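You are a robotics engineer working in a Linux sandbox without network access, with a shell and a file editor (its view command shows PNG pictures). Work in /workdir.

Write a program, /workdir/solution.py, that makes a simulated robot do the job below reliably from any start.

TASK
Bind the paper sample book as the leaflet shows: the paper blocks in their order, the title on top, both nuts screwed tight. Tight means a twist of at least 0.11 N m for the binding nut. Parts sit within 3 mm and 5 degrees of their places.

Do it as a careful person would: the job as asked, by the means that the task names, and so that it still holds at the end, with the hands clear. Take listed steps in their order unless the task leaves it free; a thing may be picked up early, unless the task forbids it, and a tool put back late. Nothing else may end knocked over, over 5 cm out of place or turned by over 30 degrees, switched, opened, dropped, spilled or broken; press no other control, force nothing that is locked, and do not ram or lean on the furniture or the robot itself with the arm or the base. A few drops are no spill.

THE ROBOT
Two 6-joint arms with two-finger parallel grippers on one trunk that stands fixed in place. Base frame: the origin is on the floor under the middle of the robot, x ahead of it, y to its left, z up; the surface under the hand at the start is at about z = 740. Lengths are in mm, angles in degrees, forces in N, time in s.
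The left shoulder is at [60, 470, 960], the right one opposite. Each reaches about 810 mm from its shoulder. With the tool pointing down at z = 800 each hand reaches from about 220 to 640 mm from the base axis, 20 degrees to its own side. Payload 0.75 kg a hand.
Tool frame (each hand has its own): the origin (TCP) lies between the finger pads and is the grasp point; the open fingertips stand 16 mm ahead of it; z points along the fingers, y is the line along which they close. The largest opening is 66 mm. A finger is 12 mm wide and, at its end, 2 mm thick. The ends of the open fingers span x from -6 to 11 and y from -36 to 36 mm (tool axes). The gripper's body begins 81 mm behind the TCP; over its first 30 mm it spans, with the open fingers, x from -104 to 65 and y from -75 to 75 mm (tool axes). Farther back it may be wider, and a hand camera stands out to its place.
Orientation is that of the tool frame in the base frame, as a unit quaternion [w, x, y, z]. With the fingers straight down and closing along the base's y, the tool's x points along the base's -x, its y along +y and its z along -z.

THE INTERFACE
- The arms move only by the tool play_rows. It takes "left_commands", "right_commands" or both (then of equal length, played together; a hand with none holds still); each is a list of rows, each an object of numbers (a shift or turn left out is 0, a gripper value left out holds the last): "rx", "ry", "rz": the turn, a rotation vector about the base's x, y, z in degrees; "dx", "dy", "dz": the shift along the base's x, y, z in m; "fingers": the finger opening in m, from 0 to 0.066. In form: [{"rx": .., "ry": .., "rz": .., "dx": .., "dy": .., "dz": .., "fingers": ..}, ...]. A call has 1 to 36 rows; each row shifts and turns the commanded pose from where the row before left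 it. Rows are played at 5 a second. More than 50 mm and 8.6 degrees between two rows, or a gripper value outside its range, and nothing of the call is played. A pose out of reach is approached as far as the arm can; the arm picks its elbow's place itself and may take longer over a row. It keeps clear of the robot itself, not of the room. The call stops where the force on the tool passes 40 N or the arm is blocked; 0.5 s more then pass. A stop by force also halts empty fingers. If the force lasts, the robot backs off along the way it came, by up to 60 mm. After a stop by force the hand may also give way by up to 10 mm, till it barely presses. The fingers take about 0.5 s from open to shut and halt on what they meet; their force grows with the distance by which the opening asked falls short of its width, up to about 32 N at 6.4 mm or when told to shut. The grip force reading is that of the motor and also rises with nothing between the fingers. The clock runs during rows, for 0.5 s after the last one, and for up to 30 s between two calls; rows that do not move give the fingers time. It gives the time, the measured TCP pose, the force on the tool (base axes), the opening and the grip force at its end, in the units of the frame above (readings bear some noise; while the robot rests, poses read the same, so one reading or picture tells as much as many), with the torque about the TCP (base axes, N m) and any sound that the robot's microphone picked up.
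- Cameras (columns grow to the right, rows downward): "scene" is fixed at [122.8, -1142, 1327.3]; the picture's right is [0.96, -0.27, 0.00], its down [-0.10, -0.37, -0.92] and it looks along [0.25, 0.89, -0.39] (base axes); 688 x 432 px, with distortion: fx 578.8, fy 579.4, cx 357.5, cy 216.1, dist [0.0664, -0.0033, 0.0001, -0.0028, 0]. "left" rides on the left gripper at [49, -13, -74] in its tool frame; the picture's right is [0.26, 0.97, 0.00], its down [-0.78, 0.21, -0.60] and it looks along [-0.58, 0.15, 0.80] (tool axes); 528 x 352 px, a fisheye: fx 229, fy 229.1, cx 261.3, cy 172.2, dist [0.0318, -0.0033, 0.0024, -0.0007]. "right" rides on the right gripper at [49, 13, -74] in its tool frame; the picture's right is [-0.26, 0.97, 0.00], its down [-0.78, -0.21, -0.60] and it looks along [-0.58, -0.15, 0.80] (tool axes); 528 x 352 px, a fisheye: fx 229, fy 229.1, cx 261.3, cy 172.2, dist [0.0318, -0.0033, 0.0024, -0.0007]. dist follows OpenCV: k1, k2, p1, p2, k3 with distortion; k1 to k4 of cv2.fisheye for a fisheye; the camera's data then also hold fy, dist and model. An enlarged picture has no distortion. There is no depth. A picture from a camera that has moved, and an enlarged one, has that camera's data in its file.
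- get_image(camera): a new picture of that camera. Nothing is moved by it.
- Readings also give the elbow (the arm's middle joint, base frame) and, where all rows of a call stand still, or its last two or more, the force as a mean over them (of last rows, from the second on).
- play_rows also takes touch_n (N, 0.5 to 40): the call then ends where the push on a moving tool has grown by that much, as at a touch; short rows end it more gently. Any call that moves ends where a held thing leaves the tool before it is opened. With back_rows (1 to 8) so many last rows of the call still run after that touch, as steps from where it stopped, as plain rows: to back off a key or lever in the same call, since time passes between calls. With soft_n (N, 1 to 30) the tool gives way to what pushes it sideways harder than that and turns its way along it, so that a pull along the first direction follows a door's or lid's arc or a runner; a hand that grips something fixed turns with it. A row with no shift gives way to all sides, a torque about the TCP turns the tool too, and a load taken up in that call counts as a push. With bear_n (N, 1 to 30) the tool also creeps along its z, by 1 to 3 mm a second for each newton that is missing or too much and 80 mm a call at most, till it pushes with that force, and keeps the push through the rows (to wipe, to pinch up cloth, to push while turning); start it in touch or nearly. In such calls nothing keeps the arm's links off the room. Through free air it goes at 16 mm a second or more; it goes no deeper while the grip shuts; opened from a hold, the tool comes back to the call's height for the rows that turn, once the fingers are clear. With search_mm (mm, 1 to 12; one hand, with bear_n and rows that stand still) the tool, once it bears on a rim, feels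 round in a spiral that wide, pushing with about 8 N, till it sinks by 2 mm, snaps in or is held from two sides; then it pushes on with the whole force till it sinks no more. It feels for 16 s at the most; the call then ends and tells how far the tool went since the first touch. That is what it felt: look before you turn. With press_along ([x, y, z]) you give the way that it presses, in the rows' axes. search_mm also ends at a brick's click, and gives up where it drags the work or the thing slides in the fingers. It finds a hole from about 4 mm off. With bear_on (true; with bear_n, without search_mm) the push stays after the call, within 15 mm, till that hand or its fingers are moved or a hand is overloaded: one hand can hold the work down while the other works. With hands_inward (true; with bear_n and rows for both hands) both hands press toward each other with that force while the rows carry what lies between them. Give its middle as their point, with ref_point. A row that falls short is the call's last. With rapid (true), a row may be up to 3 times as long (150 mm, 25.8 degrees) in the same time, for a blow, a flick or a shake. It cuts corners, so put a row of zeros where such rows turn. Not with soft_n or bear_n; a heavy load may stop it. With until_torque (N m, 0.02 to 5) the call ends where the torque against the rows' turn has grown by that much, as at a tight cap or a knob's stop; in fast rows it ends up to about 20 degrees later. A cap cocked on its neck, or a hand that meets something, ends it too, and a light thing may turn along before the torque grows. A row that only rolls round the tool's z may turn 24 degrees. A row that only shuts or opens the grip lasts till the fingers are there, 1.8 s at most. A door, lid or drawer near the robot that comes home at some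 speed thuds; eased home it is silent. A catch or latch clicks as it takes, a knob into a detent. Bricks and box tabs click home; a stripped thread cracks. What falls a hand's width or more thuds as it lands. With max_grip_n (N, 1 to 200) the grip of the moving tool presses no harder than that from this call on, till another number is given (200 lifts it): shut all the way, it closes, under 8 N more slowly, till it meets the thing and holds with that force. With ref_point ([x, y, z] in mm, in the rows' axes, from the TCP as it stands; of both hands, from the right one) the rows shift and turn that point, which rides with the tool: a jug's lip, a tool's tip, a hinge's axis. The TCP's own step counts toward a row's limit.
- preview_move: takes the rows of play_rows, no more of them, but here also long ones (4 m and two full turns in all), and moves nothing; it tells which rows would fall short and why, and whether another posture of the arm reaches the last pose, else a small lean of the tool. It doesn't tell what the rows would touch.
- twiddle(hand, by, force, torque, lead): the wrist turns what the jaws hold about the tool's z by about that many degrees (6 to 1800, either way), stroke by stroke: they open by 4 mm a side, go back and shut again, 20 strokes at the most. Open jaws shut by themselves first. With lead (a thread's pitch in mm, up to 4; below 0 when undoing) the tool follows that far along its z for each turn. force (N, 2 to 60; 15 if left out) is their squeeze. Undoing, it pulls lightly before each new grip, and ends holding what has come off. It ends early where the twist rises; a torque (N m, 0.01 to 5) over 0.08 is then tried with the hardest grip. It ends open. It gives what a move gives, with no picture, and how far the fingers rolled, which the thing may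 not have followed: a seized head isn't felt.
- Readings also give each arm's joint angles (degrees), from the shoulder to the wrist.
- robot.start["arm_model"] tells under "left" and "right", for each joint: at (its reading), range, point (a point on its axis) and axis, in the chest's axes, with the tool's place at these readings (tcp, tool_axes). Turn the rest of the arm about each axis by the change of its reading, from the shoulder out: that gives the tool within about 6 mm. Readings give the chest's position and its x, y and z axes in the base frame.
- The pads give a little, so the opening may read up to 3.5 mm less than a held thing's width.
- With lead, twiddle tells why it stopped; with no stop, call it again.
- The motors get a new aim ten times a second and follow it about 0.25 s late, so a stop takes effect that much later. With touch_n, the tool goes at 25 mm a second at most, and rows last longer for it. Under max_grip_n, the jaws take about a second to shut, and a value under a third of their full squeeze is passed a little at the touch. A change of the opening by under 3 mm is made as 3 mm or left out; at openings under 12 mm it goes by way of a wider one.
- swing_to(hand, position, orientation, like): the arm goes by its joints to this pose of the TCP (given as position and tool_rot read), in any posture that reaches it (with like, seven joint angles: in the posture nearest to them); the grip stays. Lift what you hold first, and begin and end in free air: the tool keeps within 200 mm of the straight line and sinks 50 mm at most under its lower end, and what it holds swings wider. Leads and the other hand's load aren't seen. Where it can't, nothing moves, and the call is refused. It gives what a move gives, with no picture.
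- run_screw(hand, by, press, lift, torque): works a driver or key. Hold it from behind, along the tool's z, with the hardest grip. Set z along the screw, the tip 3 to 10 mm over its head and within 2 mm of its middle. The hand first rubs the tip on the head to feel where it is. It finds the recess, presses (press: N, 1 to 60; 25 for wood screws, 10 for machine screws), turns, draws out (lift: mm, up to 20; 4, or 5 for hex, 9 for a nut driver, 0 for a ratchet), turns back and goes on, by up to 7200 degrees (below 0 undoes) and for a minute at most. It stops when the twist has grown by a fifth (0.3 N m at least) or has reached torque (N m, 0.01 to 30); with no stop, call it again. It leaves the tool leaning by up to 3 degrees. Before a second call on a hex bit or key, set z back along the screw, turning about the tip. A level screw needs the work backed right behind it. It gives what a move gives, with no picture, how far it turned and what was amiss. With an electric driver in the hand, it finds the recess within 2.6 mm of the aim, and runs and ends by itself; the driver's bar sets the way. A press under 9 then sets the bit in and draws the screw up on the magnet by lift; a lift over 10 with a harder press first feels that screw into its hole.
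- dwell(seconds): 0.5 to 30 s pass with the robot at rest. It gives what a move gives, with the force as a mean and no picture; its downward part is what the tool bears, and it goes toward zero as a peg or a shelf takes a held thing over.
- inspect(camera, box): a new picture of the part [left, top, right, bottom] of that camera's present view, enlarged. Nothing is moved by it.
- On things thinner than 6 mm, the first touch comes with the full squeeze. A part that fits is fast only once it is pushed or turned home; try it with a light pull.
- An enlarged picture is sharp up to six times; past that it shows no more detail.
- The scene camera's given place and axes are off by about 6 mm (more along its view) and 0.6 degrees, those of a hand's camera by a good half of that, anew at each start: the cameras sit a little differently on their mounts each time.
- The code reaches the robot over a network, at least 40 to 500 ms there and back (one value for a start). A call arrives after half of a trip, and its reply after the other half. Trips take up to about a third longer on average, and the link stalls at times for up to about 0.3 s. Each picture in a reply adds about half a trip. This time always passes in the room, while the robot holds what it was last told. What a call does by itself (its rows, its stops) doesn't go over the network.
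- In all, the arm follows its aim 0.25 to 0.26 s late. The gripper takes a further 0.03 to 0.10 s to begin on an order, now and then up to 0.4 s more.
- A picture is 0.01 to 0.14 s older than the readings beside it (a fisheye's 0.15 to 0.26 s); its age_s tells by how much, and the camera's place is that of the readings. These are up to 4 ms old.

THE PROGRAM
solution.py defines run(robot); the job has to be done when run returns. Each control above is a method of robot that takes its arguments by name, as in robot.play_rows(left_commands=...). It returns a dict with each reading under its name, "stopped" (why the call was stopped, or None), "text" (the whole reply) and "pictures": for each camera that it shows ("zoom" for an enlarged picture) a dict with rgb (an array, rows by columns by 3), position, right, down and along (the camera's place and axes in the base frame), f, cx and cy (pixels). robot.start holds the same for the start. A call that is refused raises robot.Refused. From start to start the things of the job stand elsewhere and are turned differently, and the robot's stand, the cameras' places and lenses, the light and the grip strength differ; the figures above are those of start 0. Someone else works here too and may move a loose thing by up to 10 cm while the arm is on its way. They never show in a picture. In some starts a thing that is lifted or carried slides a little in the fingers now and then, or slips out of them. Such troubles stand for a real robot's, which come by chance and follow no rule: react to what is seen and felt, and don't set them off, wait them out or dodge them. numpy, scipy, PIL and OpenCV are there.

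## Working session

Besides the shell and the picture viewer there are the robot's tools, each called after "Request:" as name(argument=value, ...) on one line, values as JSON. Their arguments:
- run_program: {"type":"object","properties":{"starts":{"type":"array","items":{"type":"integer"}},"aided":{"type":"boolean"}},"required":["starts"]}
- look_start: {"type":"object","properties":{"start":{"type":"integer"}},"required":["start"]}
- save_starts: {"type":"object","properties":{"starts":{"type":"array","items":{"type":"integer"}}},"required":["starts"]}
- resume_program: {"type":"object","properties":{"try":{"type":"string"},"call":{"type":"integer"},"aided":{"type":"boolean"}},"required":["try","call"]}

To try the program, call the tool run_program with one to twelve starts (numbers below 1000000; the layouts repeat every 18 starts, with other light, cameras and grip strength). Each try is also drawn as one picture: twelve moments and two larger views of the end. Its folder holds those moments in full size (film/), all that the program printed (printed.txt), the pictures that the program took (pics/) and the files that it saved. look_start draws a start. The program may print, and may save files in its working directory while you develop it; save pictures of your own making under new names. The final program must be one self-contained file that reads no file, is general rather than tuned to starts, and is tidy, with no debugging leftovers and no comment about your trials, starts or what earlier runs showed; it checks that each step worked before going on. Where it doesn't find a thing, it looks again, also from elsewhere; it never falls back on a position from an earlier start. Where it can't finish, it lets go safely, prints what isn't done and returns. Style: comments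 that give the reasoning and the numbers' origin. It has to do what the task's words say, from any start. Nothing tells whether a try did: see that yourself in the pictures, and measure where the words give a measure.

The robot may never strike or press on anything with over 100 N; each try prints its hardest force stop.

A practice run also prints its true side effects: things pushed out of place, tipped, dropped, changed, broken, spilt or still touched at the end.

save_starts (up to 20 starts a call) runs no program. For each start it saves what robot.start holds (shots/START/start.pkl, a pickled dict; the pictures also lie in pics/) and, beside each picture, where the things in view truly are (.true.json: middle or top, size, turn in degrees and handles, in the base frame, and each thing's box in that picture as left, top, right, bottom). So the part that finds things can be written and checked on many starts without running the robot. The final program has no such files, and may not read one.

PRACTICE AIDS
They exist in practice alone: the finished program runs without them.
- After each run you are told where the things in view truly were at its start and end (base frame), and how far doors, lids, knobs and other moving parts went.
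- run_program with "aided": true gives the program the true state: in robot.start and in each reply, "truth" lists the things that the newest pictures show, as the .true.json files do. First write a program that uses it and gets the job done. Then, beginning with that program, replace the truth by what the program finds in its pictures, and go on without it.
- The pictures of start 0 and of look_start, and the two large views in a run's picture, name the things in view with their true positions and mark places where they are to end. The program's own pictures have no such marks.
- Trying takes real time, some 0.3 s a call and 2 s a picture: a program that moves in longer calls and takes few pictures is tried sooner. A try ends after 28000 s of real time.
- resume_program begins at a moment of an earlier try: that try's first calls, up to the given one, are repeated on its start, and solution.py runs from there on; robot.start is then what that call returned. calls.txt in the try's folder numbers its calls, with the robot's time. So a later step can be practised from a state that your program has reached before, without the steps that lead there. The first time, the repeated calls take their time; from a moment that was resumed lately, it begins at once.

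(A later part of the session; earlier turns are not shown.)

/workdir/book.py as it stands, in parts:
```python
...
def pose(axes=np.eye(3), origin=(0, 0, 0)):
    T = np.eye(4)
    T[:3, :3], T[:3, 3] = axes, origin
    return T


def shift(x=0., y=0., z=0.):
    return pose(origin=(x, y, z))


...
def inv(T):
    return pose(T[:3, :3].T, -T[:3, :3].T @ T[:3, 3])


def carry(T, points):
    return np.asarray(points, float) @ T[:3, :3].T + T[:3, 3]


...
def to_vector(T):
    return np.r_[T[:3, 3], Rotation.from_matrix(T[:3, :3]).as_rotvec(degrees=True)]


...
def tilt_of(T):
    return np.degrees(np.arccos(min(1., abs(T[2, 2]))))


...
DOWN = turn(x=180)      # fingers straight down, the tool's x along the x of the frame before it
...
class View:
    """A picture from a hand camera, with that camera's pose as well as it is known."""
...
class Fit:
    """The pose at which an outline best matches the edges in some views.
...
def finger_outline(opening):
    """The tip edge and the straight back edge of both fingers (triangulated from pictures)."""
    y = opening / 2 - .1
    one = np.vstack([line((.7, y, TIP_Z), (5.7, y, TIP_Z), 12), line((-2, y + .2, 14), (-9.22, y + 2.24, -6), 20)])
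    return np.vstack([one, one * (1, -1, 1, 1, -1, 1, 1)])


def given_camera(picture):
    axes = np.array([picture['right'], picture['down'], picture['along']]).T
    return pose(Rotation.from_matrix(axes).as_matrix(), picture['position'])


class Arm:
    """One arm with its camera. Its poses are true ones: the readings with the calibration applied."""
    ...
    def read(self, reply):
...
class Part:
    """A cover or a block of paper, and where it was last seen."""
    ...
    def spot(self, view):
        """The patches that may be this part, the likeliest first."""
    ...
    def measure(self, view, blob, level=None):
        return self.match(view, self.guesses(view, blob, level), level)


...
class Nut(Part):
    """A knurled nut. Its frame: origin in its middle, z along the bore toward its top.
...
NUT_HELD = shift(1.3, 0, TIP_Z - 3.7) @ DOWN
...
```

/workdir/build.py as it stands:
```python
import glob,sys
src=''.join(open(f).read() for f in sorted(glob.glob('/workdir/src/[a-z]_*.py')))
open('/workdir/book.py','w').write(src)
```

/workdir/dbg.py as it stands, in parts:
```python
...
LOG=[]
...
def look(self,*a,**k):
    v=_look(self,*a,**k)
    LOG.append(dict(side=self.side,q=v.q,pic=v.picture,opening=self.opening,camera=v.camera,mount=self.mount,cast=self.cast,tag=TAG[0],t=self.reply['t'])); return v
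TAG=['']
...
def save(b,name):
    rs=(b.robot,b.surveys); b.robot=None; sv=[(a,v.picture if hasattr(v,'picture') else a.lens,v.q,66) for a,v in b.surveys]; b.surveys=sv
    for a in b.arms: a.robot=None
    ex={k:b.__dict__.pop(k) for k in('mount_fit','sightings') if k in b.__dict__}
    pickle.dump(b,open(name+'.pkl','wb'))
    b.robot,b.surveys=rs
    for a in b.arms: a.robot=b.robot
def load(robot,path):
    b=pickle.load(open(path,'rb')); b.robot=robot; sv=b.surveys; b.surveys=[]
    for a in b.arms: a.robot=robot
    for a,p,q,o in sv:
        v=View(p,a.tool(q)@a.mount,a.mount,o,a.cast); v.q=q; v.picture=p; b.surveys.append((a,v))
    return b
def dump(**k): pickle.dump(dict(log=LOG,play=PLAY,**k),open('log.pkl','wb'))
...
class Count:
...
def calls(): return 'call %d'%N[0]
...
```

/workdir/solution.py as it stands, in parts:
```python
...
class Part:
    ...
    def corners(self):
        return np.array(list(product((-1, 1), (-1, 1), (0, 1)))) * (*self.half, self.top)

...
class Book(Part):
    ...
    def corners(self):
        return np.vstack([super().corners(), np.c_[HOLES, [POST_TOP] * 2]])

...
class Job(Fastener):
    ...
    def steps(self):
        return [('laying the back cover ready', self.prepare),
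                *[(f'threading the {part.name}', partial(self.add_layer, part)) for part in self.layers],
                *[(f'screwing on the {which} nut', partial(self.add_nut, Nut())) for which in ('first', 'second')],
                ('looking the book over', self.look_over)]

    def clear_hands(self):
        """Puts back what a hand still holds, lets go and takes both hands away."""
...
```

```bash
cd /workdir
cat mont.py; ls runs/057_start90/pics | grep png | sort -n | tr '\n' ' '; echo; sed -n '120,200p' runs/057_start90/calls.txt | tr '\n' ';'
```

```text
import sys
from PIL import Image
out=sys.argv[1]; n=int(sys.argv[2]); fs=sys.argv[3:]
ims=[Image.open(f).convert('RGB') for f in fs]
w=max(i.width for i in ims); h=max(i.height for i in ims)
W=Image.new('RGB',(w*n,h*((len(ims)+n-1)//n)))
for k,i in enumerate(ims): W.paste(i,(w*(k%n),h*(k//n)))
W.save(out)
000_left.png 000_right.png 000_scene.png 008_left.png 012_right.png 016_zoom.png 017_zoom.png 018_zoom.png 020_zoom.png 023_zoom.png 024_zoom.png 025_zoom.png 027_zoom.png 028_zoom.png 029_zoom.png 033_zoom.png 034_zoom.png 035_zoom.png 039_zoom.png 040_zoom.png 041_zoom.png 042_zoom.png 045_zoom.png 048_zoom.png 049_zoom.png 050_zoom.png 052_zoom.png 053_zoom.png 054_zoom.png 058_zoom.png 059_zoom.png 060_zoom.png 063_zoom.png 067_zoom.png 070_left.png 072_zoom.png 093_zoom.png 097_zoom.png 100_zoom.png 124_zoom.png 165_zoom.png 169_zoom.png 172_zoom.png 188_zoom.png 192_left.png 194_left.png 196_left.png 198_left.png 200_left.png 203_left.png 205_left.png 207_left.png 209_left.png 213_right.png 215_right.png 217_right.png 219_right.png 222_right.png 224_right.png 226_right.png 228_right.png 235_zoom.png 238_left.png 241_left.png 243_left.png 245_left.png 247_left.png 249_left.png 251_left.png 254_left.png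 256_left.png 259_right.png 261_right.png 263_right.png 266_right.png 268_right.png 270_right.png 272_right.png 274_right.png 281_zoom.png 284_left.png 286_left.png 289_left.png 291_left.png 293_left.png 295_left.png 297_left.png 299_left.png 302_left.png 305_right.png 307_right.png 309_right.png 311_right.png 313_right.png 315_right.png 318_right.png 320_right.png 326_zoom.png 330_left.png 332_left.png 334_left.png 336_left.png 338_left.png 340_left.png 342_left.png 344_left.png 347_left.png 350_right.png 352_right.png 354_right.png 356_right.png 358_right.png 360_right.png 362_right.png 365_right.png 
120 194.5 s play_rows;121 195.5 s play_rows;122 196.5 s play_rows;123 197.5 s play_rows;124 198.6 s play_rows;125 199.6 s play_rows;126 200.7 s play_rows;127 201.7 s play_rows;128 202.7 s play_rows;129 203.7 s play_rows;130 204.8 s play_rows;131 205.8 s play_rows;132 206.8 s play_rows;133 207.9 s play_rows;134 209.0 s play_rows;135 210.0 s play_rows;136 211.0 s play_rows;137 212.3 s play_rows;138 214.7 s play_rows;139 216.0 s play_rows;140 216.1 s inspect;141 222.1 s play_rows;142 227.8 s play_rows;143 227.9 s inspect;144 231.7 s play_rows;145 232.9 s play_rows;146 233.0 s inspect;147 234.8 s play_rows;148 236.0 s play_rows;149 237.1 s play_rows;150 238.2 s play_rows;151 239.2 s play_rows;152 240.2 s play_rows;153 241.2 s play_rows;154 242.3 s play_rows;155 243.5 s play_rows;156 244.6 s play_rows;157 246.0 s play_rows;158 247.4 s play_rows;159 249.1 s play_rows;160 250.1 s play_rows;161 250.2 s inspect;162 251.8 s play_rows;163 259.5 s play_rows;164 259.6 s get_image;165 261.4 s play_rows;166 261.6 s get_image;167 263.7 s play_rows;168 263.9 s get_image;169 267.5 s play_rows;170 267.6 s get_image;171 271.0 s play_rows;172 271.1 s get_image;173 275.1 s play_rows;174 275.2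 s get_image;175 278.6 s play_rows;176 278.7 s get_image;177 281.7 s play_rows;178 281.8 s get_image;179 287.0 s play_rows;180 287.1 s get_image;181 290.1 s play_rows;182 292.6 s play_rows;183 292.7 s get_image;184 294.9 s play_rows;185 295.0 s get_image;186 298.6 s play_rows;187 298.7 s get_image;188 302.0 s play_rows;189 302.2 s get_image;190 306.1 s play_rows;191 306.3 s get_image;192 309.6 s play_rows;193 309.7 s get_image;194 312.7 s play_rows;195 312.8 s get_image;196 318.0 s play_rows;197 318.1 s get_image;198 319.3 s play_rows;199 322.1 s play_rows;200 323.2 s play_rows;
```

View /workdir/runs/057_start90/film.png

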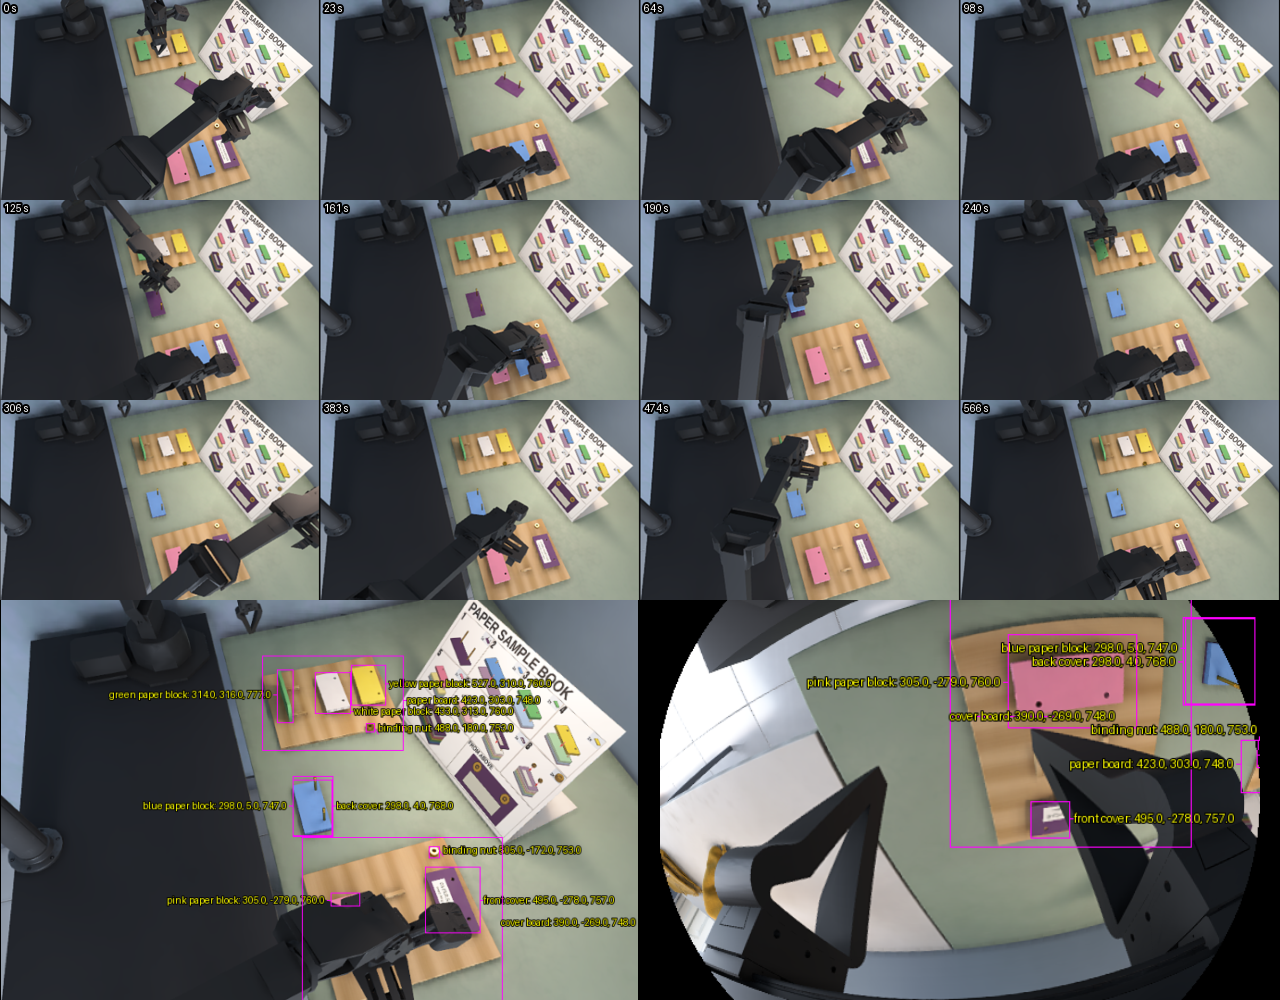

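```bash
cd /workdir && P=runs/057_start90/pics; python mont.py view/a.png 2 $P/169_zoom.png $P/172_zoom.png $P/188_zoom.png runs/057_start90/film/07*.png; python -c "
from PIL import Image
i=Image.open('view/a.png'); print(i.size); i.thumbnail((1400,1400)); i.save('view/a.png')"; cat $P/172_zoom.json
```

```text
(1280, 1056)
{"position": [331.4, 274.5, 885.9], "right": [-0.9568, -0.2886, 0.0349], "down": [-0.2109, 0.7717, 0.6001], "along": [-0.2001, 0.5668, -0.7992], "f": 391.4, "cx": 213.1, "cy": 409.4, "age_s": 0.183}
```

View /workdir/view/a.png

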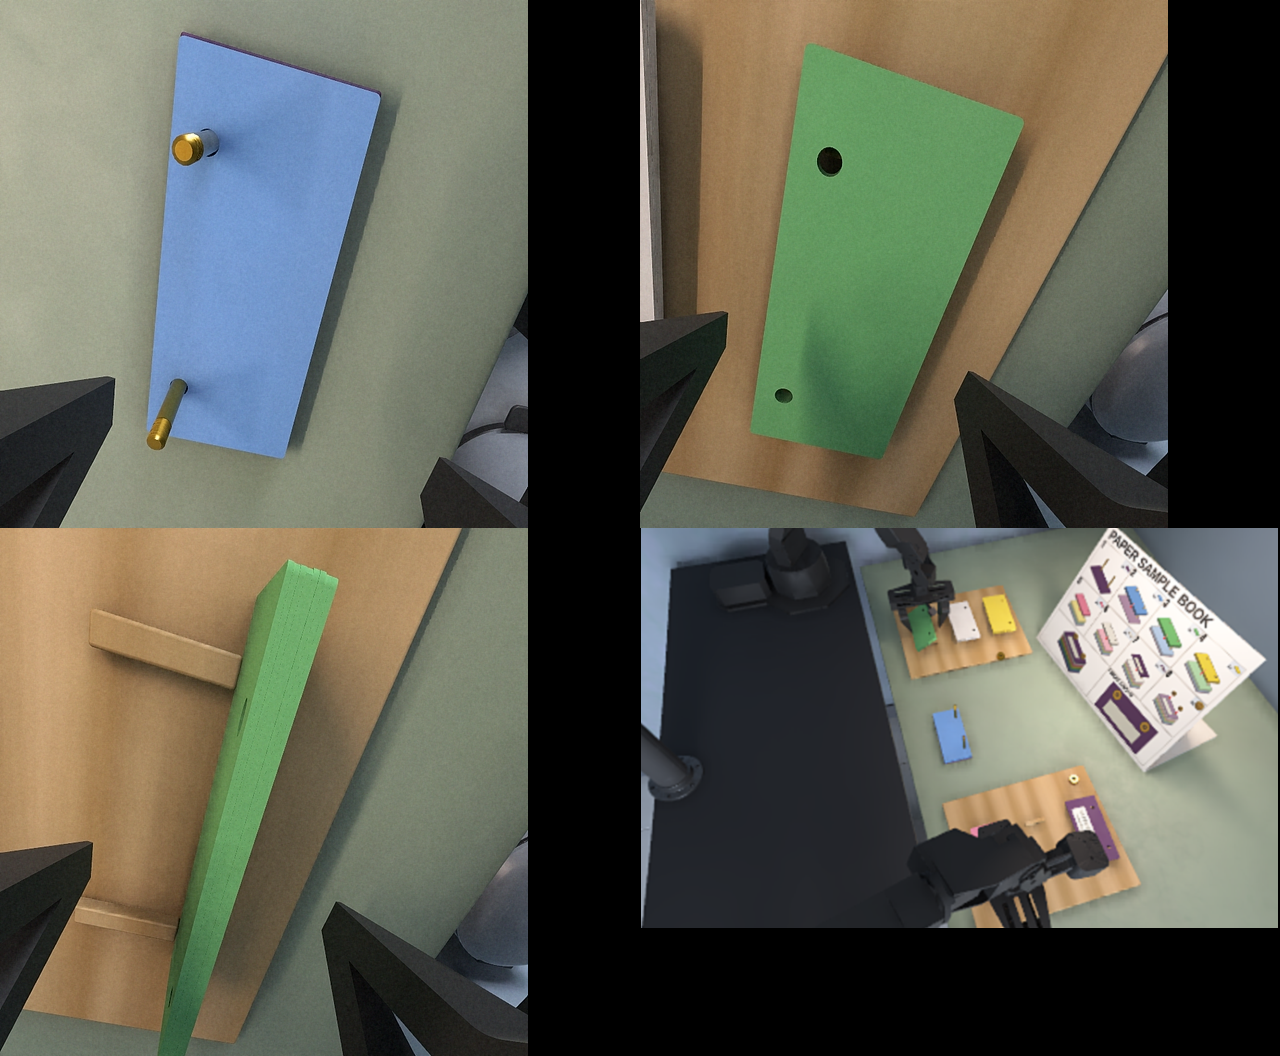

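```bash
cd /workdir && ls runs/057_start87/pics | grep png | sort -n | tail -75 | tr '\n' ' '; echo; cat > sheet.py <<'E'
import sys,glob,os
from PIL import Image,ImageDraw
run,a,b,ncol,size=sys.argv[1],*map(int,sys.argv[2:6])
fs=sorted((f for f in glob.glob('runs/%s/pics/*.png'%run) if a<=int(os.path.basename(f).split('_')[0])<=b),key=lambda f:int(os.path.basename(f).split('_')[0]))
W=Image.new('RGB',(size*ncol,size*((len(fs)+ncol-1)//ncol)))
for k,f in enumerate(fs):
    i=Image.open(f).convert('RGB'); i.thumbnail((size,size)); ImageDraw.Draw(i).text((3,3),os.path.basename(f),fill='red'); W.paste(i,(size*(k%ncol),size*(k//ncol)))
W.save('view/a.png'); print(len(fs))
E
```

```text
195_zoom.png 198_zoom.png 214_zoom.png 250_zoom.png 254_zoom.png 272_zoom.png 306_zoom.png 310_zoom.png 313_zoom.png 331_zoom.png 364_zoom.png 368_zoom.png 371_zoom.png 388_zoom.png 421_zoom.png 424_zoom.png 428_zoom.png 446_zoom.png 471_zoom.png 474_left.png 475_zoom.png 478_zoom.png 482_zoom.png 490_zoom.png 513_zoom.png 516_zoom.png 527_zoom.png 538_zoom.png 551_zoom.png 566_zoom.png 576_zoom.png 593_zoom.png 606_zoom.png 621_zoom.png 647_zoom.png 649_zoom.png 652_zoom.png 663_zoom.png 677_zoom.png 692_zoom.png 705_zoom.png 721_zoom.png 740_zoom.png 756_zoom.png 770_zoom.png 777_zoom.png 793_zoom.png 810_zoom.png 822_zoom.png 837_zoom.png 849_zoom.png 861_zoom.png 873_zoom.png 895_zoom.png 898_zoom.png 901_zoom.png 911_zoom.png 924_zoom.png 936_zoom.png 950_zoom.png 964_zoom.png 981_zoom.png 994_zoom.png 1010_zoom.png 1034_zoom.png 1036_zoom.png 1039_zoom.png 1050_zoom.png 1061_zoom.png 1075_zoom.png 1089_zoom.png 1111_zoom.png 1127_zoom.png 1131_zoom.png 1135_zoom.png 
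```

```bash
cd /workdir && python sheet.py 057_start87 474 705 5 280
```

```text
22
```

View /workdir/view/a.png

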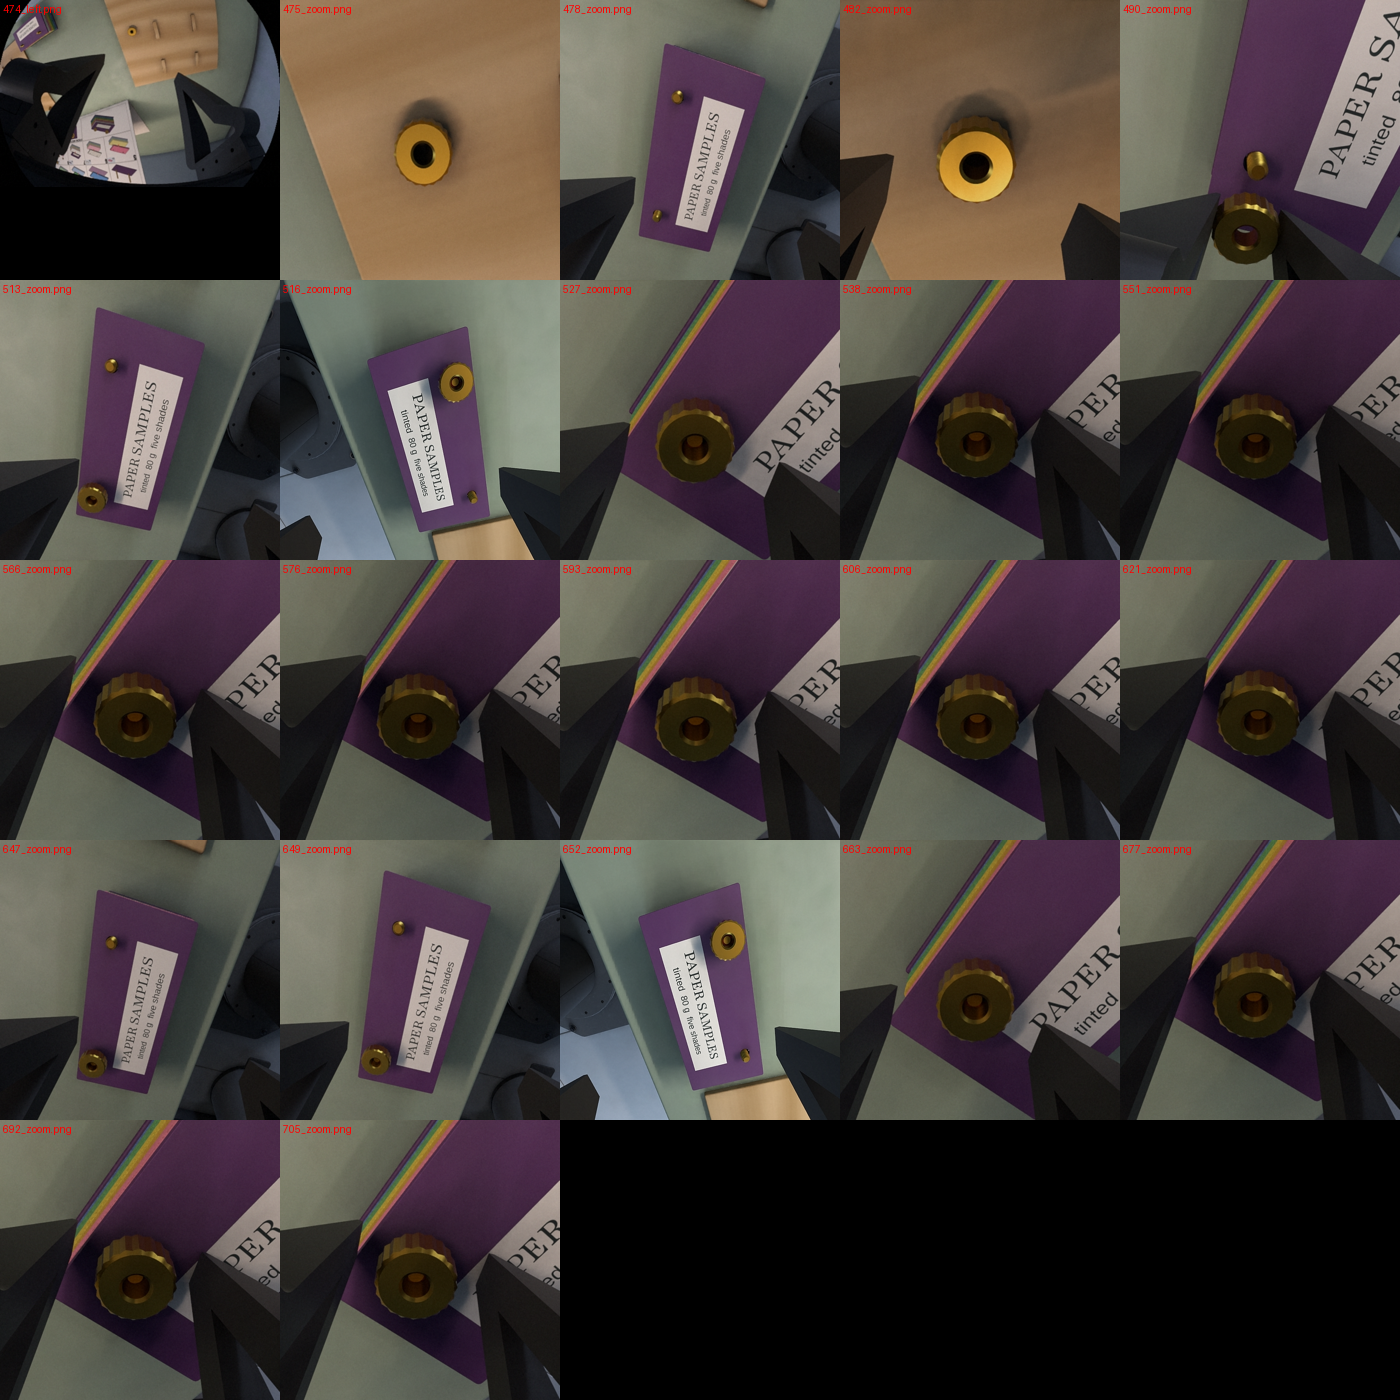

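```bash
cd /workdir && ls runs/057_start98/pics | grep png | sort -n | awk -F_ '$1>380' | tr '\n' ' '; echo; grep -v "play_rows$\|inspect$\|get_image$" runs/057_start98/calls.txt | tr '\n' ';'; cat runs/057_start98/printed.txt
```

```text
386_zoom.png 413_zoom.png 416_zoom.png 420_zoom.png 438_zoom.png 455_zoom.png 458_right.png 462_left.png 463_zoom.png 465_zoom.png 470_zoom.png 482_left.png 483_zoom.png 487_zoom.png 496_zoom.png 527_zoom.png 530_left.png 532_left.png 533_zoom.png 537_zoom.png 548_left.png 549_zoom.png 556_zoom.png 573_zoom.png 576_left.png 577_zoom.png 581_zoom.png 589_zoom.png 591_zoom.png 604_left.png 605_zoom.png 607_zoom.png 609_zoom.png 614_zoom.png 624_zoom.png 652_zoom.png 655_zoom.png 665_zoom.png 677_zoom.png 697_zoom.png 723_zoom.png 737_zoom.png 755_zoom.png 772_zoom.png 786_zoom.png 800_zoom.png 813_zoom.png 827_zoom.png 843_zoom.png 854_zoom.png 872_zoom.png 885_zoom.png 899_zoom.png 913_zoom.png 935_zoom.png 947_zoom.png 959_zoom.png 973_zoom.png 980_zoom.png 994_zoom.png 1007_zoom.png 1024_zoom.png 1038_zoom.png 1054_left.png 1055_zoom.png 1058_zoom.png 1063_zoom.png 1082_right.png 1083_zoom.png 1087_zoom.png 1096_zoom.png 1098_zoom.png 1110_right.png 1111_zoom.png 1114_zoom.png 1116_zoom.png 1120_zoom.png 1128_zoom.png 1157_zoom.png 1160_zoom.png 1171_zoom.png 1185_zoom.png 1202_zoom.png 1220_zoom.png 1234_zoom.png 1263_zoom.png 1276_zoom.png 1299_zoom.png 1316_zoom.png 1332_zoom.png 1339_zoom.png 1355_zoom.png 1356_zoom.png 1357_zoom.png 
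1 0.9 s swing_to;3 6.0 s swing_to;431 716.3 s swing_to;495 828.9 s swing_to;501 850.5 s swing_to;516 874.6 s swing_to;519 888.2 s swing_to;The nut has slipped out of the right hand.
The left nut is screwed down; the last twist read 0.20 N m.
The right nut is screwed down; the last twist read 0.19 N m.
The book is bound, and both nuts are tight.
```

```bash
cd /workdir && python sheet.py 057_start98 455 624 5 280; sed -n '484,525p' runs/057_start98/calls.txt | tr '\n' ';'
```

```text
30
484 811.2 s play_rows;485 812.6 s play_rows;486 813.0 s inspect;487 816.6 s play_rows;488 818.6 s play_rows;489 820.6 s play_rows;490 821.8 s play_rows;491 823.2 s play_rows;492 824.8 s play_rows;493 826.2 s play_rows;494 827.9 s play_rows;495 828.9 s swing_to;496 835.8 s play_rows;497 836.1 s get_image;498 836.6 s inspect;499 841.5 s play_rows;500 849.5 s play_rows;501 850.5 s swing_to;502 852.2 s play_rows;503 853.6 s play_rows;504 853.9 s inspect;505 856.0 s play_rows;506 857.7 s play_rows;507 859.3 s play_rows;508 860.8 s play_rows;509 862.4 s play_rows;510 864.1 s play_rows;511 866.9 s play_rows;512 868.4 s play_rows;513 870.3 s play_rows;514 871.4 s play_rows;515 873.5 s play_rows;516 874.6 s swing_to;517 881.1 s play_rows;518 887.1 s play_rows;519 888.2 s swing_to;520 888.6 s inspect;521 897.3 s play_rows;522 899.1 s play_rows;523 899.4 s get_image;524 900.0 s inspect;525 904.2 s play_rows;
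```

View /workdir/view/a.png

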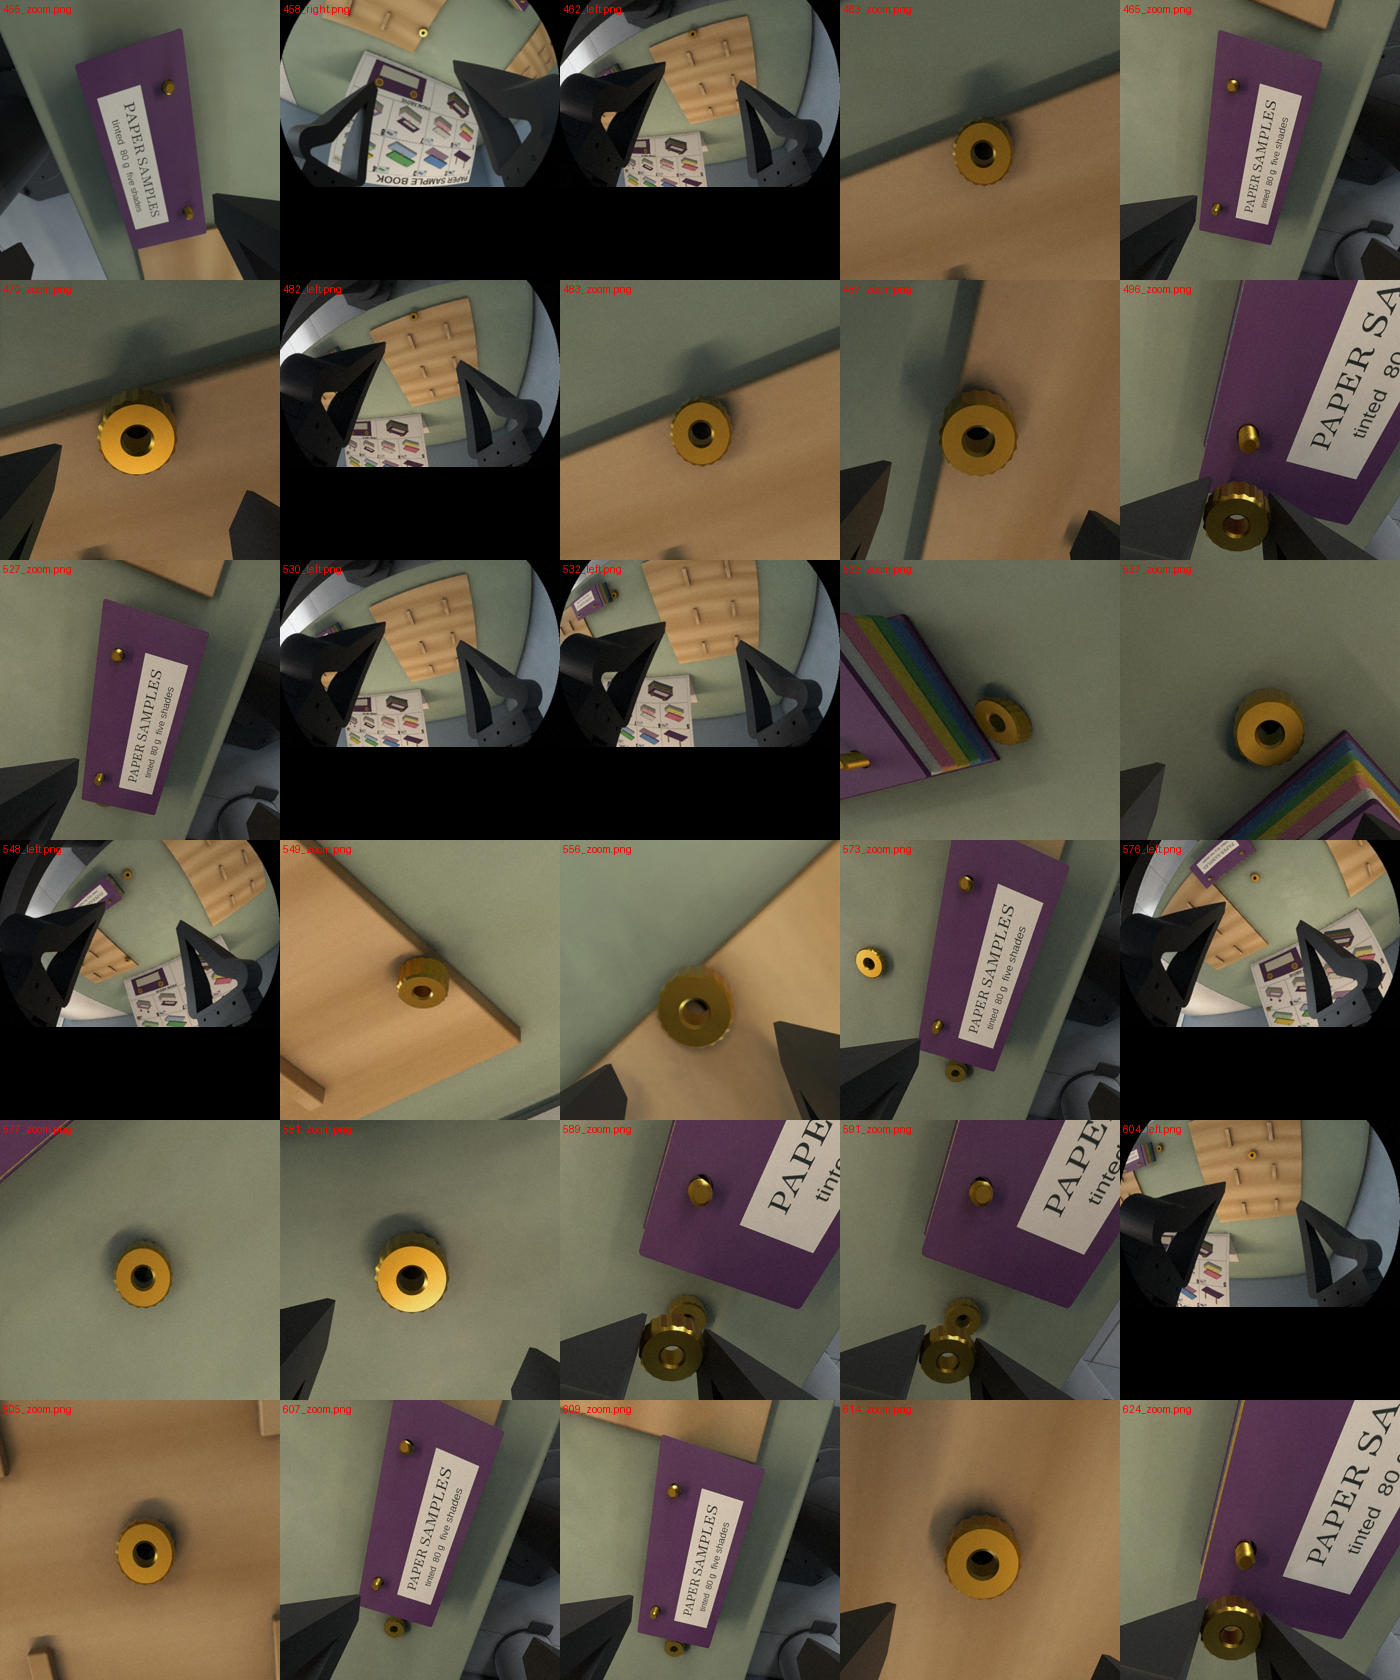

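```bash
cd /workdir && cat > d72.py <<'E'
import sys,json; sys.path.insert(0,'/workdir')
from dbg import *
from PIL import Image
def get(run,name,side,opening):
    p=json.load(open('runs/%s/pics/%s.json'%(run,name))); p['rgb']=np.array(Image.open('runs/%s/pics/%s.png'%(run,name)).convert('RGB'))
    class R: pass
    r=R(); r.start=pickle.load(open('shots/4/start.pkl','rb')); a=Arm(r,side)
    cam=given_camera(p); v=View(p,cam,a.mount,opening); return v,cam@inv(a.mount),a
def fingers(v,tool,opening):
    o=finger_outline(opening); keep=v.clear.copy(); v.clear[:]=1
    best=max((Fit(v,tool@shift(*s),lambda e:o,(9,9,9,.3,.3,.3),3) for s in product((-6,0,6),repeat=3)),key=lambda f:f.matched.sum())
    v.clear[:]=keep; return best
if __name__=='__main__':
  for name in ('538_zoom','551_zoom','566_zoom','576_zoom','621_zoom','677_zoom'):
    v,tool,a=get('057_start87',name,'left',34); f=fingers(v,tool,34)
    n=Nut(); n.floor=786; n.on_book=True; n.pose=shift(*carry(f.pose,(1.3,0,7))); 
    v=View(dict(rgb=v.rgb,f=v.focal[0],cx=v.centre[0],cy=v.centre[1]),v.camera,inv(f.pose)@v.camera,34)
    fit=max((Fit(v,n.pose@shift(x,y,z),n.outline,(5,5,5,5,5,.1),3) for x,y,z in product((-3,0,3),repeat=3)),key=lambda f:f.share+f.clarity)
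    print(name,'fingers %.2f'%f.matched.mean(),to_vector(inv(tool)@f.pose)[:3],'nut in tool',carry(inv(f.pose@NUT_HELD),fit.pose[:3,3]),'%.2f %.2f'%(fit.share,fit.clarity),'tilt %.1f'%tilt_of(inv(f.pose)@fit.pose),'cam',v.camera[:3,3])
  v,tool,a=get('057_start90','172_zoom','left',66); f=fingers(v,tool,66)
  g=Part('green block','green',124.8,57.8,8); v=View(dict(rgb=v.rgb,f=v.focal[0],cx=v.centre[0],cy=v.centre[1]),v.camera,inv(f.pose)@v.camera,66)
  for b in g.spot(v)[:1]:
    fit=g.measure(v,b,12); print('90 fingers %.2f'%f.matched.mean(),to_vector(inv(tool)@f.pose)[:3],'block',to_vector(fit.pose),fit.share,'in tool',to_vector(inv(f.pose)@fit.pose@DOWN))
E
OMP_NUM_THREADS=1 timeout 500 python d72.py; grep -h "round" runs/054_*/out.txt | grep -o "round.*" | awk '{gsub(/[\[\]]/," "); print $4, $6,$7,$8}' | python -c "
import sys,numpy as np
a=np.array([[float(x) for x in l.split()] for l in sys.stdin]); print(len(a)); print(np.percentile(a,[0,5,25,50,75,95,100],axis=0).round(1))"
```

```text
538_zoom fingers 1.00 [1.41 2.51 6.82] nut in tool [0.78 0.33 7.49] 1.00 0.95 tilt 0.8 cam [416.1  -3.4 879.2]
551_zoom fingers 1.00 [1.48 2.51 6.82] nut in tool [-1.65  0.71  5.79] 1.00 0.96 tilt 0.4 cam [416.2  -5.9 880.9]
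566_zoom fingers 1.00 [1.45 2.51 6.8 ] nut in tool [0.81 0.01 7.49] 1.00 0.95 tilt 0.3 cam [415.3  -3.5 879.7]
576_zoom fingers 1.00 [1.52 2.49 6.74] nut in tool [-0.32  1.5   7.03] 1.00 0.96 tilt 0.9 cam [414.9  -5.3 879.4]
621_zoom fingers 1.00 [1.5  2.5  6.72] nut in tool [0.52 2.4  5.75] 1.00 0.96 tilt 0.7 cam [413.5  -6.2 880.5]
677_zoom fingers 1.00 [1.49 2.48 6.85] nut in tool [0.66 0.42 6.65] 1.00 0.96 tilt 1.4 cam [419.2  -1.9 880.9]
90 fingers 1.00 [-5.75  0.22  4.25] block [310.91 324.28 752.32  -2.22   2.12 -88.21] 1.0 in tool [ 3.84  1.66 55.94 -0.71 -0.29  0.1 ]Traceback (most recent call last):
  File "<string>", line 3, in <module>
    a=np.array([[float(x) for x in l.split()] for l in sys.stdin]); print(len(a)); print(np.percentile(a,[0,5,25,50,75,95,100],axis=0).round(1))
ValueError: setting an array element with a sequence. The requested array has an inhomogeneous shape after 1 dimensions. The detected shape was (320,) + inhomogeneous part.
```

```bash
cd /workdir && grep -c swing_to runs/057_start87/calls.txt; cat > d73.py <<'E'
import re,glob,sys,numpy as np
np.set_printoptions(precision=1,suppress=True,linewidth=220)
for run in sorted(sum((glob.glob('runs/%s_*'%r) for r in sys.argv[1:]),[])):
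    try: t=open(run+'/out.txt').read()
    except: continue
    for part in t.split('== screwing')[1:]:
        part=part.split('\n== ')[0]
        r=np.array([[float(x) for x in (a+' '+b).split()] for a,b in re.findall(r'round \[(.*?)\] miss \[(.*?)\]',part)])
        ro=re.findall(r'rough \[(.*?)\]',part); po=re.findall(r'post \[(.*?)\]',part); d=re.findall(r'nut depth (\S+)',part)
        if len(r): print(run[5:],'rough dz',ro[-1].split()[2],'depth',d[-1],'| nut above seat: first %.1f second %.1f last %.1f'%(r[0,2],r[1,2],r[-1,2]),'| miss z',r[1:,5])
E
python d73.py 050 054
```

```text
2
050_start51 rough dz 0.27 depth 6.4 | nut above seat: first 5.8 second 5.8 last -0.5 | miss z [ 0.5  1.   1.1 -0.6  0.2  0.   0.2  1.   1.  -1.1  0.3 -0.9 -0.1 -1.9 -2.4 -0.5  0.  -0.3]
050_start51 rough dz 0.06 depth 4.3 | nut above seat: first 5.5 second 5.3 last -0.9 | miss z [-0.8  0.4  0.7  0.9  1.   0.9  1.   1.1  1.4  0.4  0.2 -0.4 -1.2 -0.3 -0.9 -1.1]
050_start52 rough dz -0.81 depth 5.4 | nut above seat: first 4.7 second 5.0 last -0.9 | miss z [-0.7 -0.3 -1.3 -1.2 -1.4 -1.6 -1.7]
050_start52 rough dz 0.08 depth 6.0 | nut above seat: first 4.8 second 5.1 last -1.5 | miss z [ 1.  -3.2  0.  -1.2 -2.8 -0.2 -1.2 -2.8  1.1  0.3 -0.3]
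050_start53 rough dz 0.38 depth 4.8 | nut above seat: first 5.4 second 6.0 last -0.7 | miss z [-1.6 -3.   0.7 -4.2 -1.7 -0.9 -1.3  1.3 -0.3  1.1 -0.6 -0.3]
050_start53 rough dz 0.51 depth 6.5 | nut above seat: first 4.5 second 5.5 last -1.4 | miss z [ 0.1 -0.1 -1.2 -2.  -3.1 -0.8 -0.8 -0.3]
050_start54 rough dz -0.26 depth 6.2 | nut above seat: first 5.6 second 5.0 last -0.8 | miss z [ 0.1 -0.3 -0.2 -1.1  0.2 -1.  -1.4 -2.3  1.2  0.6  0.  -0.7 -1.  -1.6 -1.4]
050_start54 rough dz -0.28 depth 8.2 | nut above seat: first 5.2 second 5.3 last -0.6 | miss z [-0.5 -0.1 -0.1  0.3  0.2  1.1  0.2 -1.  -0.9 -1.  -0.4 -0.8  0.2  0.  -1.5  0.7  1.2]
050_start55 rough dz 0.1 depth 5.5 | nut above seat: first 5.2 second 5.3 last -0.8 | miss z [ 0.2  0.5  0.7 -0.4  0.3 -0.3 -0.3 -0.7]
050_start55 rough dz 0.07 depth 8.1 | nut above seat: first -0.7 second -0.9 last -0.4 | miss z [-1.1 -1.9 -1.9 -2.  -2.6  0.8 -0.7 -1.4 -2.1 -1.4 -2. ]
050_start57 rough dz -0.02 depth 5.5 | nut above seat: first 6.0 second 5.9 last -1.1 | miss z [-0.5 -0.5 -0.2 -0.8 -0.6 -0.6 -0.9 -1.8 -2.  -1.1]
050_start57 rough dz 0.26 depth 4.3 | nut above seat: first 5.2 second 6.2 last -0.7 | miss z [ 0.1 -0.9 -2.2 -1.6 -1.8 -2.5  0.3  0.1 -0.1 -0.2]
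050_start58 rough dz 0.12 depth 4.6 | nut above seat: first 4.3 second 4.6 last -1.9 | miss z [-0.9  0.2  0.2 -0.3 -0.5 -1.6 -1.5 -1.5]
050_start58 rough dz -0.09 depth 5.5 | nut above seat: first 5.8 second 5.5 last -1.0 | miss z [ 1.2  1.5  1.4  1.5  1.3  1.3  1.3  1.3  0.6  1.4  1.4 -0.7  0.2 -0.5 -1.  -0.9 -1.1]
050_start59 rough dz 1.29 depth 5.9 | nut above seat: first 3.2 second 4.9 last -1.8 | miss z [-0.3  0.7  2.2  0.6  0.3  1.7  2.   2.   1.4  1.   1.6 -0.5  0.7 -2.2 -0.2  0.4 -0.1 -0.5]
050_start59 rough dz -0.01 depth 5.2 | nut above seat: first 4.9 second 4.8 last -1.5 | miss z [-2.3 -4.2 -1.6 -1.5  1.2 -0.9 -3.  -0.3 -4.   0.2 -1.1 -0.3  1.4]
050_start60 rough dz -0.31 depth 4.5 | nut above seat: first 4.9 second 5.3 last -0.4 | miss z [-1.  -0.9 -0.7 -0.9 -1.5 -1.6]
050_start60 rough dz -0.18 depth 4.9 | nut above seat: first 5.7 second 5.3 last -0.6 | miss z [ 0.5 -0.6 -0.3  0.   0.3 -0.5 -0.1 -0.2 -0.3  0.4]
050_start61 rough dz 0.49 depth 5.8 | nut above seat: first 4.9 second 4.8 last -0.4 | miss z [-1.6  0.3 -1.  -0.3 -0.6 -1.6 -1.4 -2.  -1.7 -1.9  1.3]
050_start61 rough dz -0.15 depth 5.1 | nut above seat: first 5.4 second 5.3 last -1.3 | miss z [ 0.9 -0.5 -0.7 -1.1 -1.4 -2.9  1.  -0.4 -1.1 -1.4 -1.4 -1.9 -2.1 -2.4  0.7  0.6]
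050_start62 rough dz 0.64 depth 5.6 | nut above seat: first 4.3 second 4.3 last -1.9 | miss z [ 1.8  1.9  1.9  1.7  0.3 -0.3 -0.8 -0.8]
050_start62 rough dz 1.03 depth 6.6 | nut above seat: first 4.8 second 4.7 last -1.9 | miss z [-0.7  0.   0.1 -1.1 -1.9 -2.5 -0.7 -0.7]
054_start63 rough dz 0.12 depth 5.6 | nut above seat: first 4.4 second 5.3 last -1.1 | miss z [-0.6 -1.  -1.2 -2.1 -2.1 -3.7  1.1 -0.2  0.6  0.3]
054_start63 rough dz -0.2 depth 6.0 | nut above seat: first 5.8 second 5.7 last -1.2 | miss z [-0.6  0.9  0.9  0.5  0.1 -1.7 -2. ]
054_start64 rough dz -0.34 depth 5.0 | nut above seat: first 5.1 second 5.9 last -0.7 | miss z [ 0.3 -1.2 -0.7 -2.2  1.  -0.   0.9 -0.6  1.1  0.7  0.4  1.2]
054_start64 rough dz 0.32 depth 4.5 | nut above seat: first 5.7 second 5.5 last -0.4 | miss z [ 1.2  0.7  1.   1.   0.4  0.8  0.2  0.3 -0.5 -3.4 -0.3 -2.4 -0.5 -1.5  0.8  0.2  0.3]
054_start65 rough dz -0.6 depth 5.7 | nut above seat: first 5.3 second 5.9 last -0.7 | miss z [ 1.3 -0.1 -1.4 -3.4  1.2 -1.1 -3.1  1.2  1.1 -1.3 -3.7 -4.1 -0.7  1.1 -2.2  1.1  0.5  0.3 -1.3]
054_start65 rough dz 0.76 depth 5.1 | nut above seat: first 4.9 second 4.9 last -1.8 | miss z [-1.6  1.9  2.2 -0.5  1.9  2.1  2.3 -1.7 -1.1  2.1  1.7 -0.4  0.9  1.3  1.7  1.6 -0.2 -0.6]
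054_start66 rough dz 0.49 depth 5.5 | nut above seat: first 4.5 second 4.2 last -1.3 | miss z [-0.7 -0.4 -1.5 -5.1  0.  -2.2  0.  -1.9 -3.4 -1.1 -1.8]
054_start66 rough dz 1.07 depth 6.5 | nut above seat: first 5.2 second 5.3 last -1.1 | miss z [ 0.4  0.7 -0.1 -0.5 -2.2 -0.1 -0.2]
054_start67 rough dz 0.15 depth 5.1 | nut above seat: first 6.0 second 5.4 last -0.3 | miss z [ 0.8  0.7  0.8  0.6  0.5  0.6  1.1  0.7  0.   1.1  0.2  0.7  0.4  0.3  0.6 -0.3  0.2 -0.4 -0.  -0.7 -0.6 -0.3 -0.7 -0.6]
054_start67 rough dz 0.16 depth 4.8 | nut above seat: first 5.5 second 5.9 last -0.8 | miss z [-0.2 -6.2  0.8 -1.8 -6.  -0.6 -6.6 -3.1 -1.3 -7.4 -0.7 -2.7 -0.2 -1.9]
054_start68 rough dz -0.5 depth 4.8 | nut above seat: first 5.7 second 5.7 last 0.5 | miss z [ 0.5 -0.4 -0.   0.2  0.1  0.5 -0.2 -0.3 -0.8 -1.3 -1.8 -1.9 -2.4  1.1  0.5]
054_start68 rough dz -0.52 depth 4.4 | nut above seat: first 5.5 second 5.5 last -1.4 | miss z [ 1.1  1.3  1.2  1.4  1.   1.   1.1  0.9  0.7  0.3 -0.8  0.4 -0.3 -0.4]
054_start69 rough dz 0.14 depth 4.7 | nut above seat: first 5.4 second 5.9 last -1.3 | miss z [-0.8  0.3  0.1  0.6  1.   1.1  0.8  1.1  0.6  0.4  0.4  0.7  0.1 -1.  -1.  -0. ]
054_start69 rough dz 1.16 depth 6.8 | nut above seat: first 4.7 second 5.4 last -1.9 | miss z [-0.8  1.   0.  -2.9  1.5  1.5  0.2  1.   0.5  0.2 -0.5]
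054_start70 rough dz -0.53 depth 5.9 | nut above seat: first 6.2 second 5.4 last -0.6 | miss z [-0.3 -3.2 -1.1 -2.8  0.2 -2.4  1.  -0.8 -1.1 -2.3  0.6  0.1 -0.4]
054_start70 rough dz -0.25 depth 5.0 | nut above seat: first 5.8 second 5.9 last -0.5 | miss z [-0.3 -1.5 -1.3 -1.8 -1.9 -2.4 -6.  -5.1 -2.8 -3.  -5.2 -3.4 -5.5 -1.6 -1.8 -0.3]
054_start72 rough dz -0.85 depth 4.8 | nut above seat: first 6.5 second 6.1 last -0.1 | miss z [-1.1  0.1  0.1 -0.2  0.3  0.4  0.2 -0.4 -1.4]
054_start72 rough dz 0.4 depth 4.3 | nut above seat: first 4.9 second 4.2 last -0.7 | miss z [-0.8 -0.4 -0.6 -0.9 -0.2 -1.9 -1.8 -1.4 -1.7]
054_start73 rough dz 0.08 depth 5.3 | nut above seat: first 4.7 second 4.8 last -1.2 | miss z [-0.3 -1.6 -1.1 -2.  -2.  -1.9 -1.9 -1.8 -2.2 -1.4]
054_start73 rough dz 0.05 depth 5.0 | nut above seat: first 5.8 second 5.4 last -1.3 | miss z [ 0.3 -0.7 -1.2 -0.8 -1.6 -4.5 -1.5 -2.1 -1.8  0.1  0.6 -1.  -0.5 -0.9 -1.3 -1.6]
054_start74 rough dz -0.11 depth 5.5 | nut above seat: first 5.8 second 5.4 last -0.5 | miss z [-3.9 -2.9 -0.3 -3.3  0.3 -2.5  0.  -2.1 -2.3  1.2 -3.1 -2.3  0.  -1.1 -1.8 -1.5 -1.6]
054_start74 rough dz -0.1 depth 4.7 | nut above seat: first 5.1 second 5.2 last -1.7 | miss z [ 1.6  0.7  0.2 -0.5  0.8 -0.9 -2.1 -4.1  0.1 -2.8  0.1 -1.8]
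```

```bash
cd /workdir && cat > drv_probe.py <<'E'
import sys,traceback,io,time,os; sys.path.insert(0,'/workdir')
from dbg import *
class Done(Exception): pass
def run(robot):
  n=int(os.getcwd().split('start')[-1])
  out=sys.stdout; sys.stdout=open('out.txt','w',buffering=1); t0=time.time(); robot=Count(robot); end='OK'
  b=Job(robot)
  close=Arm.close_on
  def close_on(arm,thing,width):
      if width>50 and n not in (87,98) and not (n==90 and 'blue' in thing.name):
          view=arm.look(carry(thing.pose,thing.corners()*1.1))
          fit=Fit(view,thing.pose,thing.outline,(4,4,3,5,5,3),4)
          print('  PRE',thing.name,'share %.2f vis %.2f'%(fit.share,fit.visible.mean()),'change',to_vector(inv(thing.pose)@fit.pose),'side %.1f'%(inv(arm.tool())@fit.pose)[1,3],'pic',len(LOG)-1)
      return close(arm,thing,width)
  Arm.close_on=close_on
  low=Arm.lower
  def lower(arm,*a):
      r=low(arm,*a)
      if TAG[0].startswith('nut'): print('   low %.1f'%r,' '.join('%.1f/%.1f/%.1f'%t[:3] for t in arm.trace),'tool',arm.tool()[:3,3],'F',arm.reply[arm.side+'_wrist_force'],'lagch',arm.lag_change[:,1:3].ravel())
      return r
  Arm.lower=lower
  def stroke(*a): raise Done()
  b.stroke=stroke
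  try:
    for k,(name,step) in enumerate(b.steps()[:8 if n in (87,98) else 7]):
        TAG[0]='nut%d'%(k-7) if k>6 else name.split()[2]; print('==',name,calls(),'pic',len(LOG),'real %.0f'%(time.time()-t0)); step(); save(b,'s%d'%k)
  except Done: pass
  except Exception as e: traceback.print_exc(file=sys.stdout); end='FAIL %s: %r'%(name,e)
  b.clear_hands()
  print('END',end,calls(),'real %.0f'%(time.time()-t0)); dump(); sys.stdout=out; print(end)
E
python build.py; cp drv_probe.py solution.py
```

```text
(no output)
```

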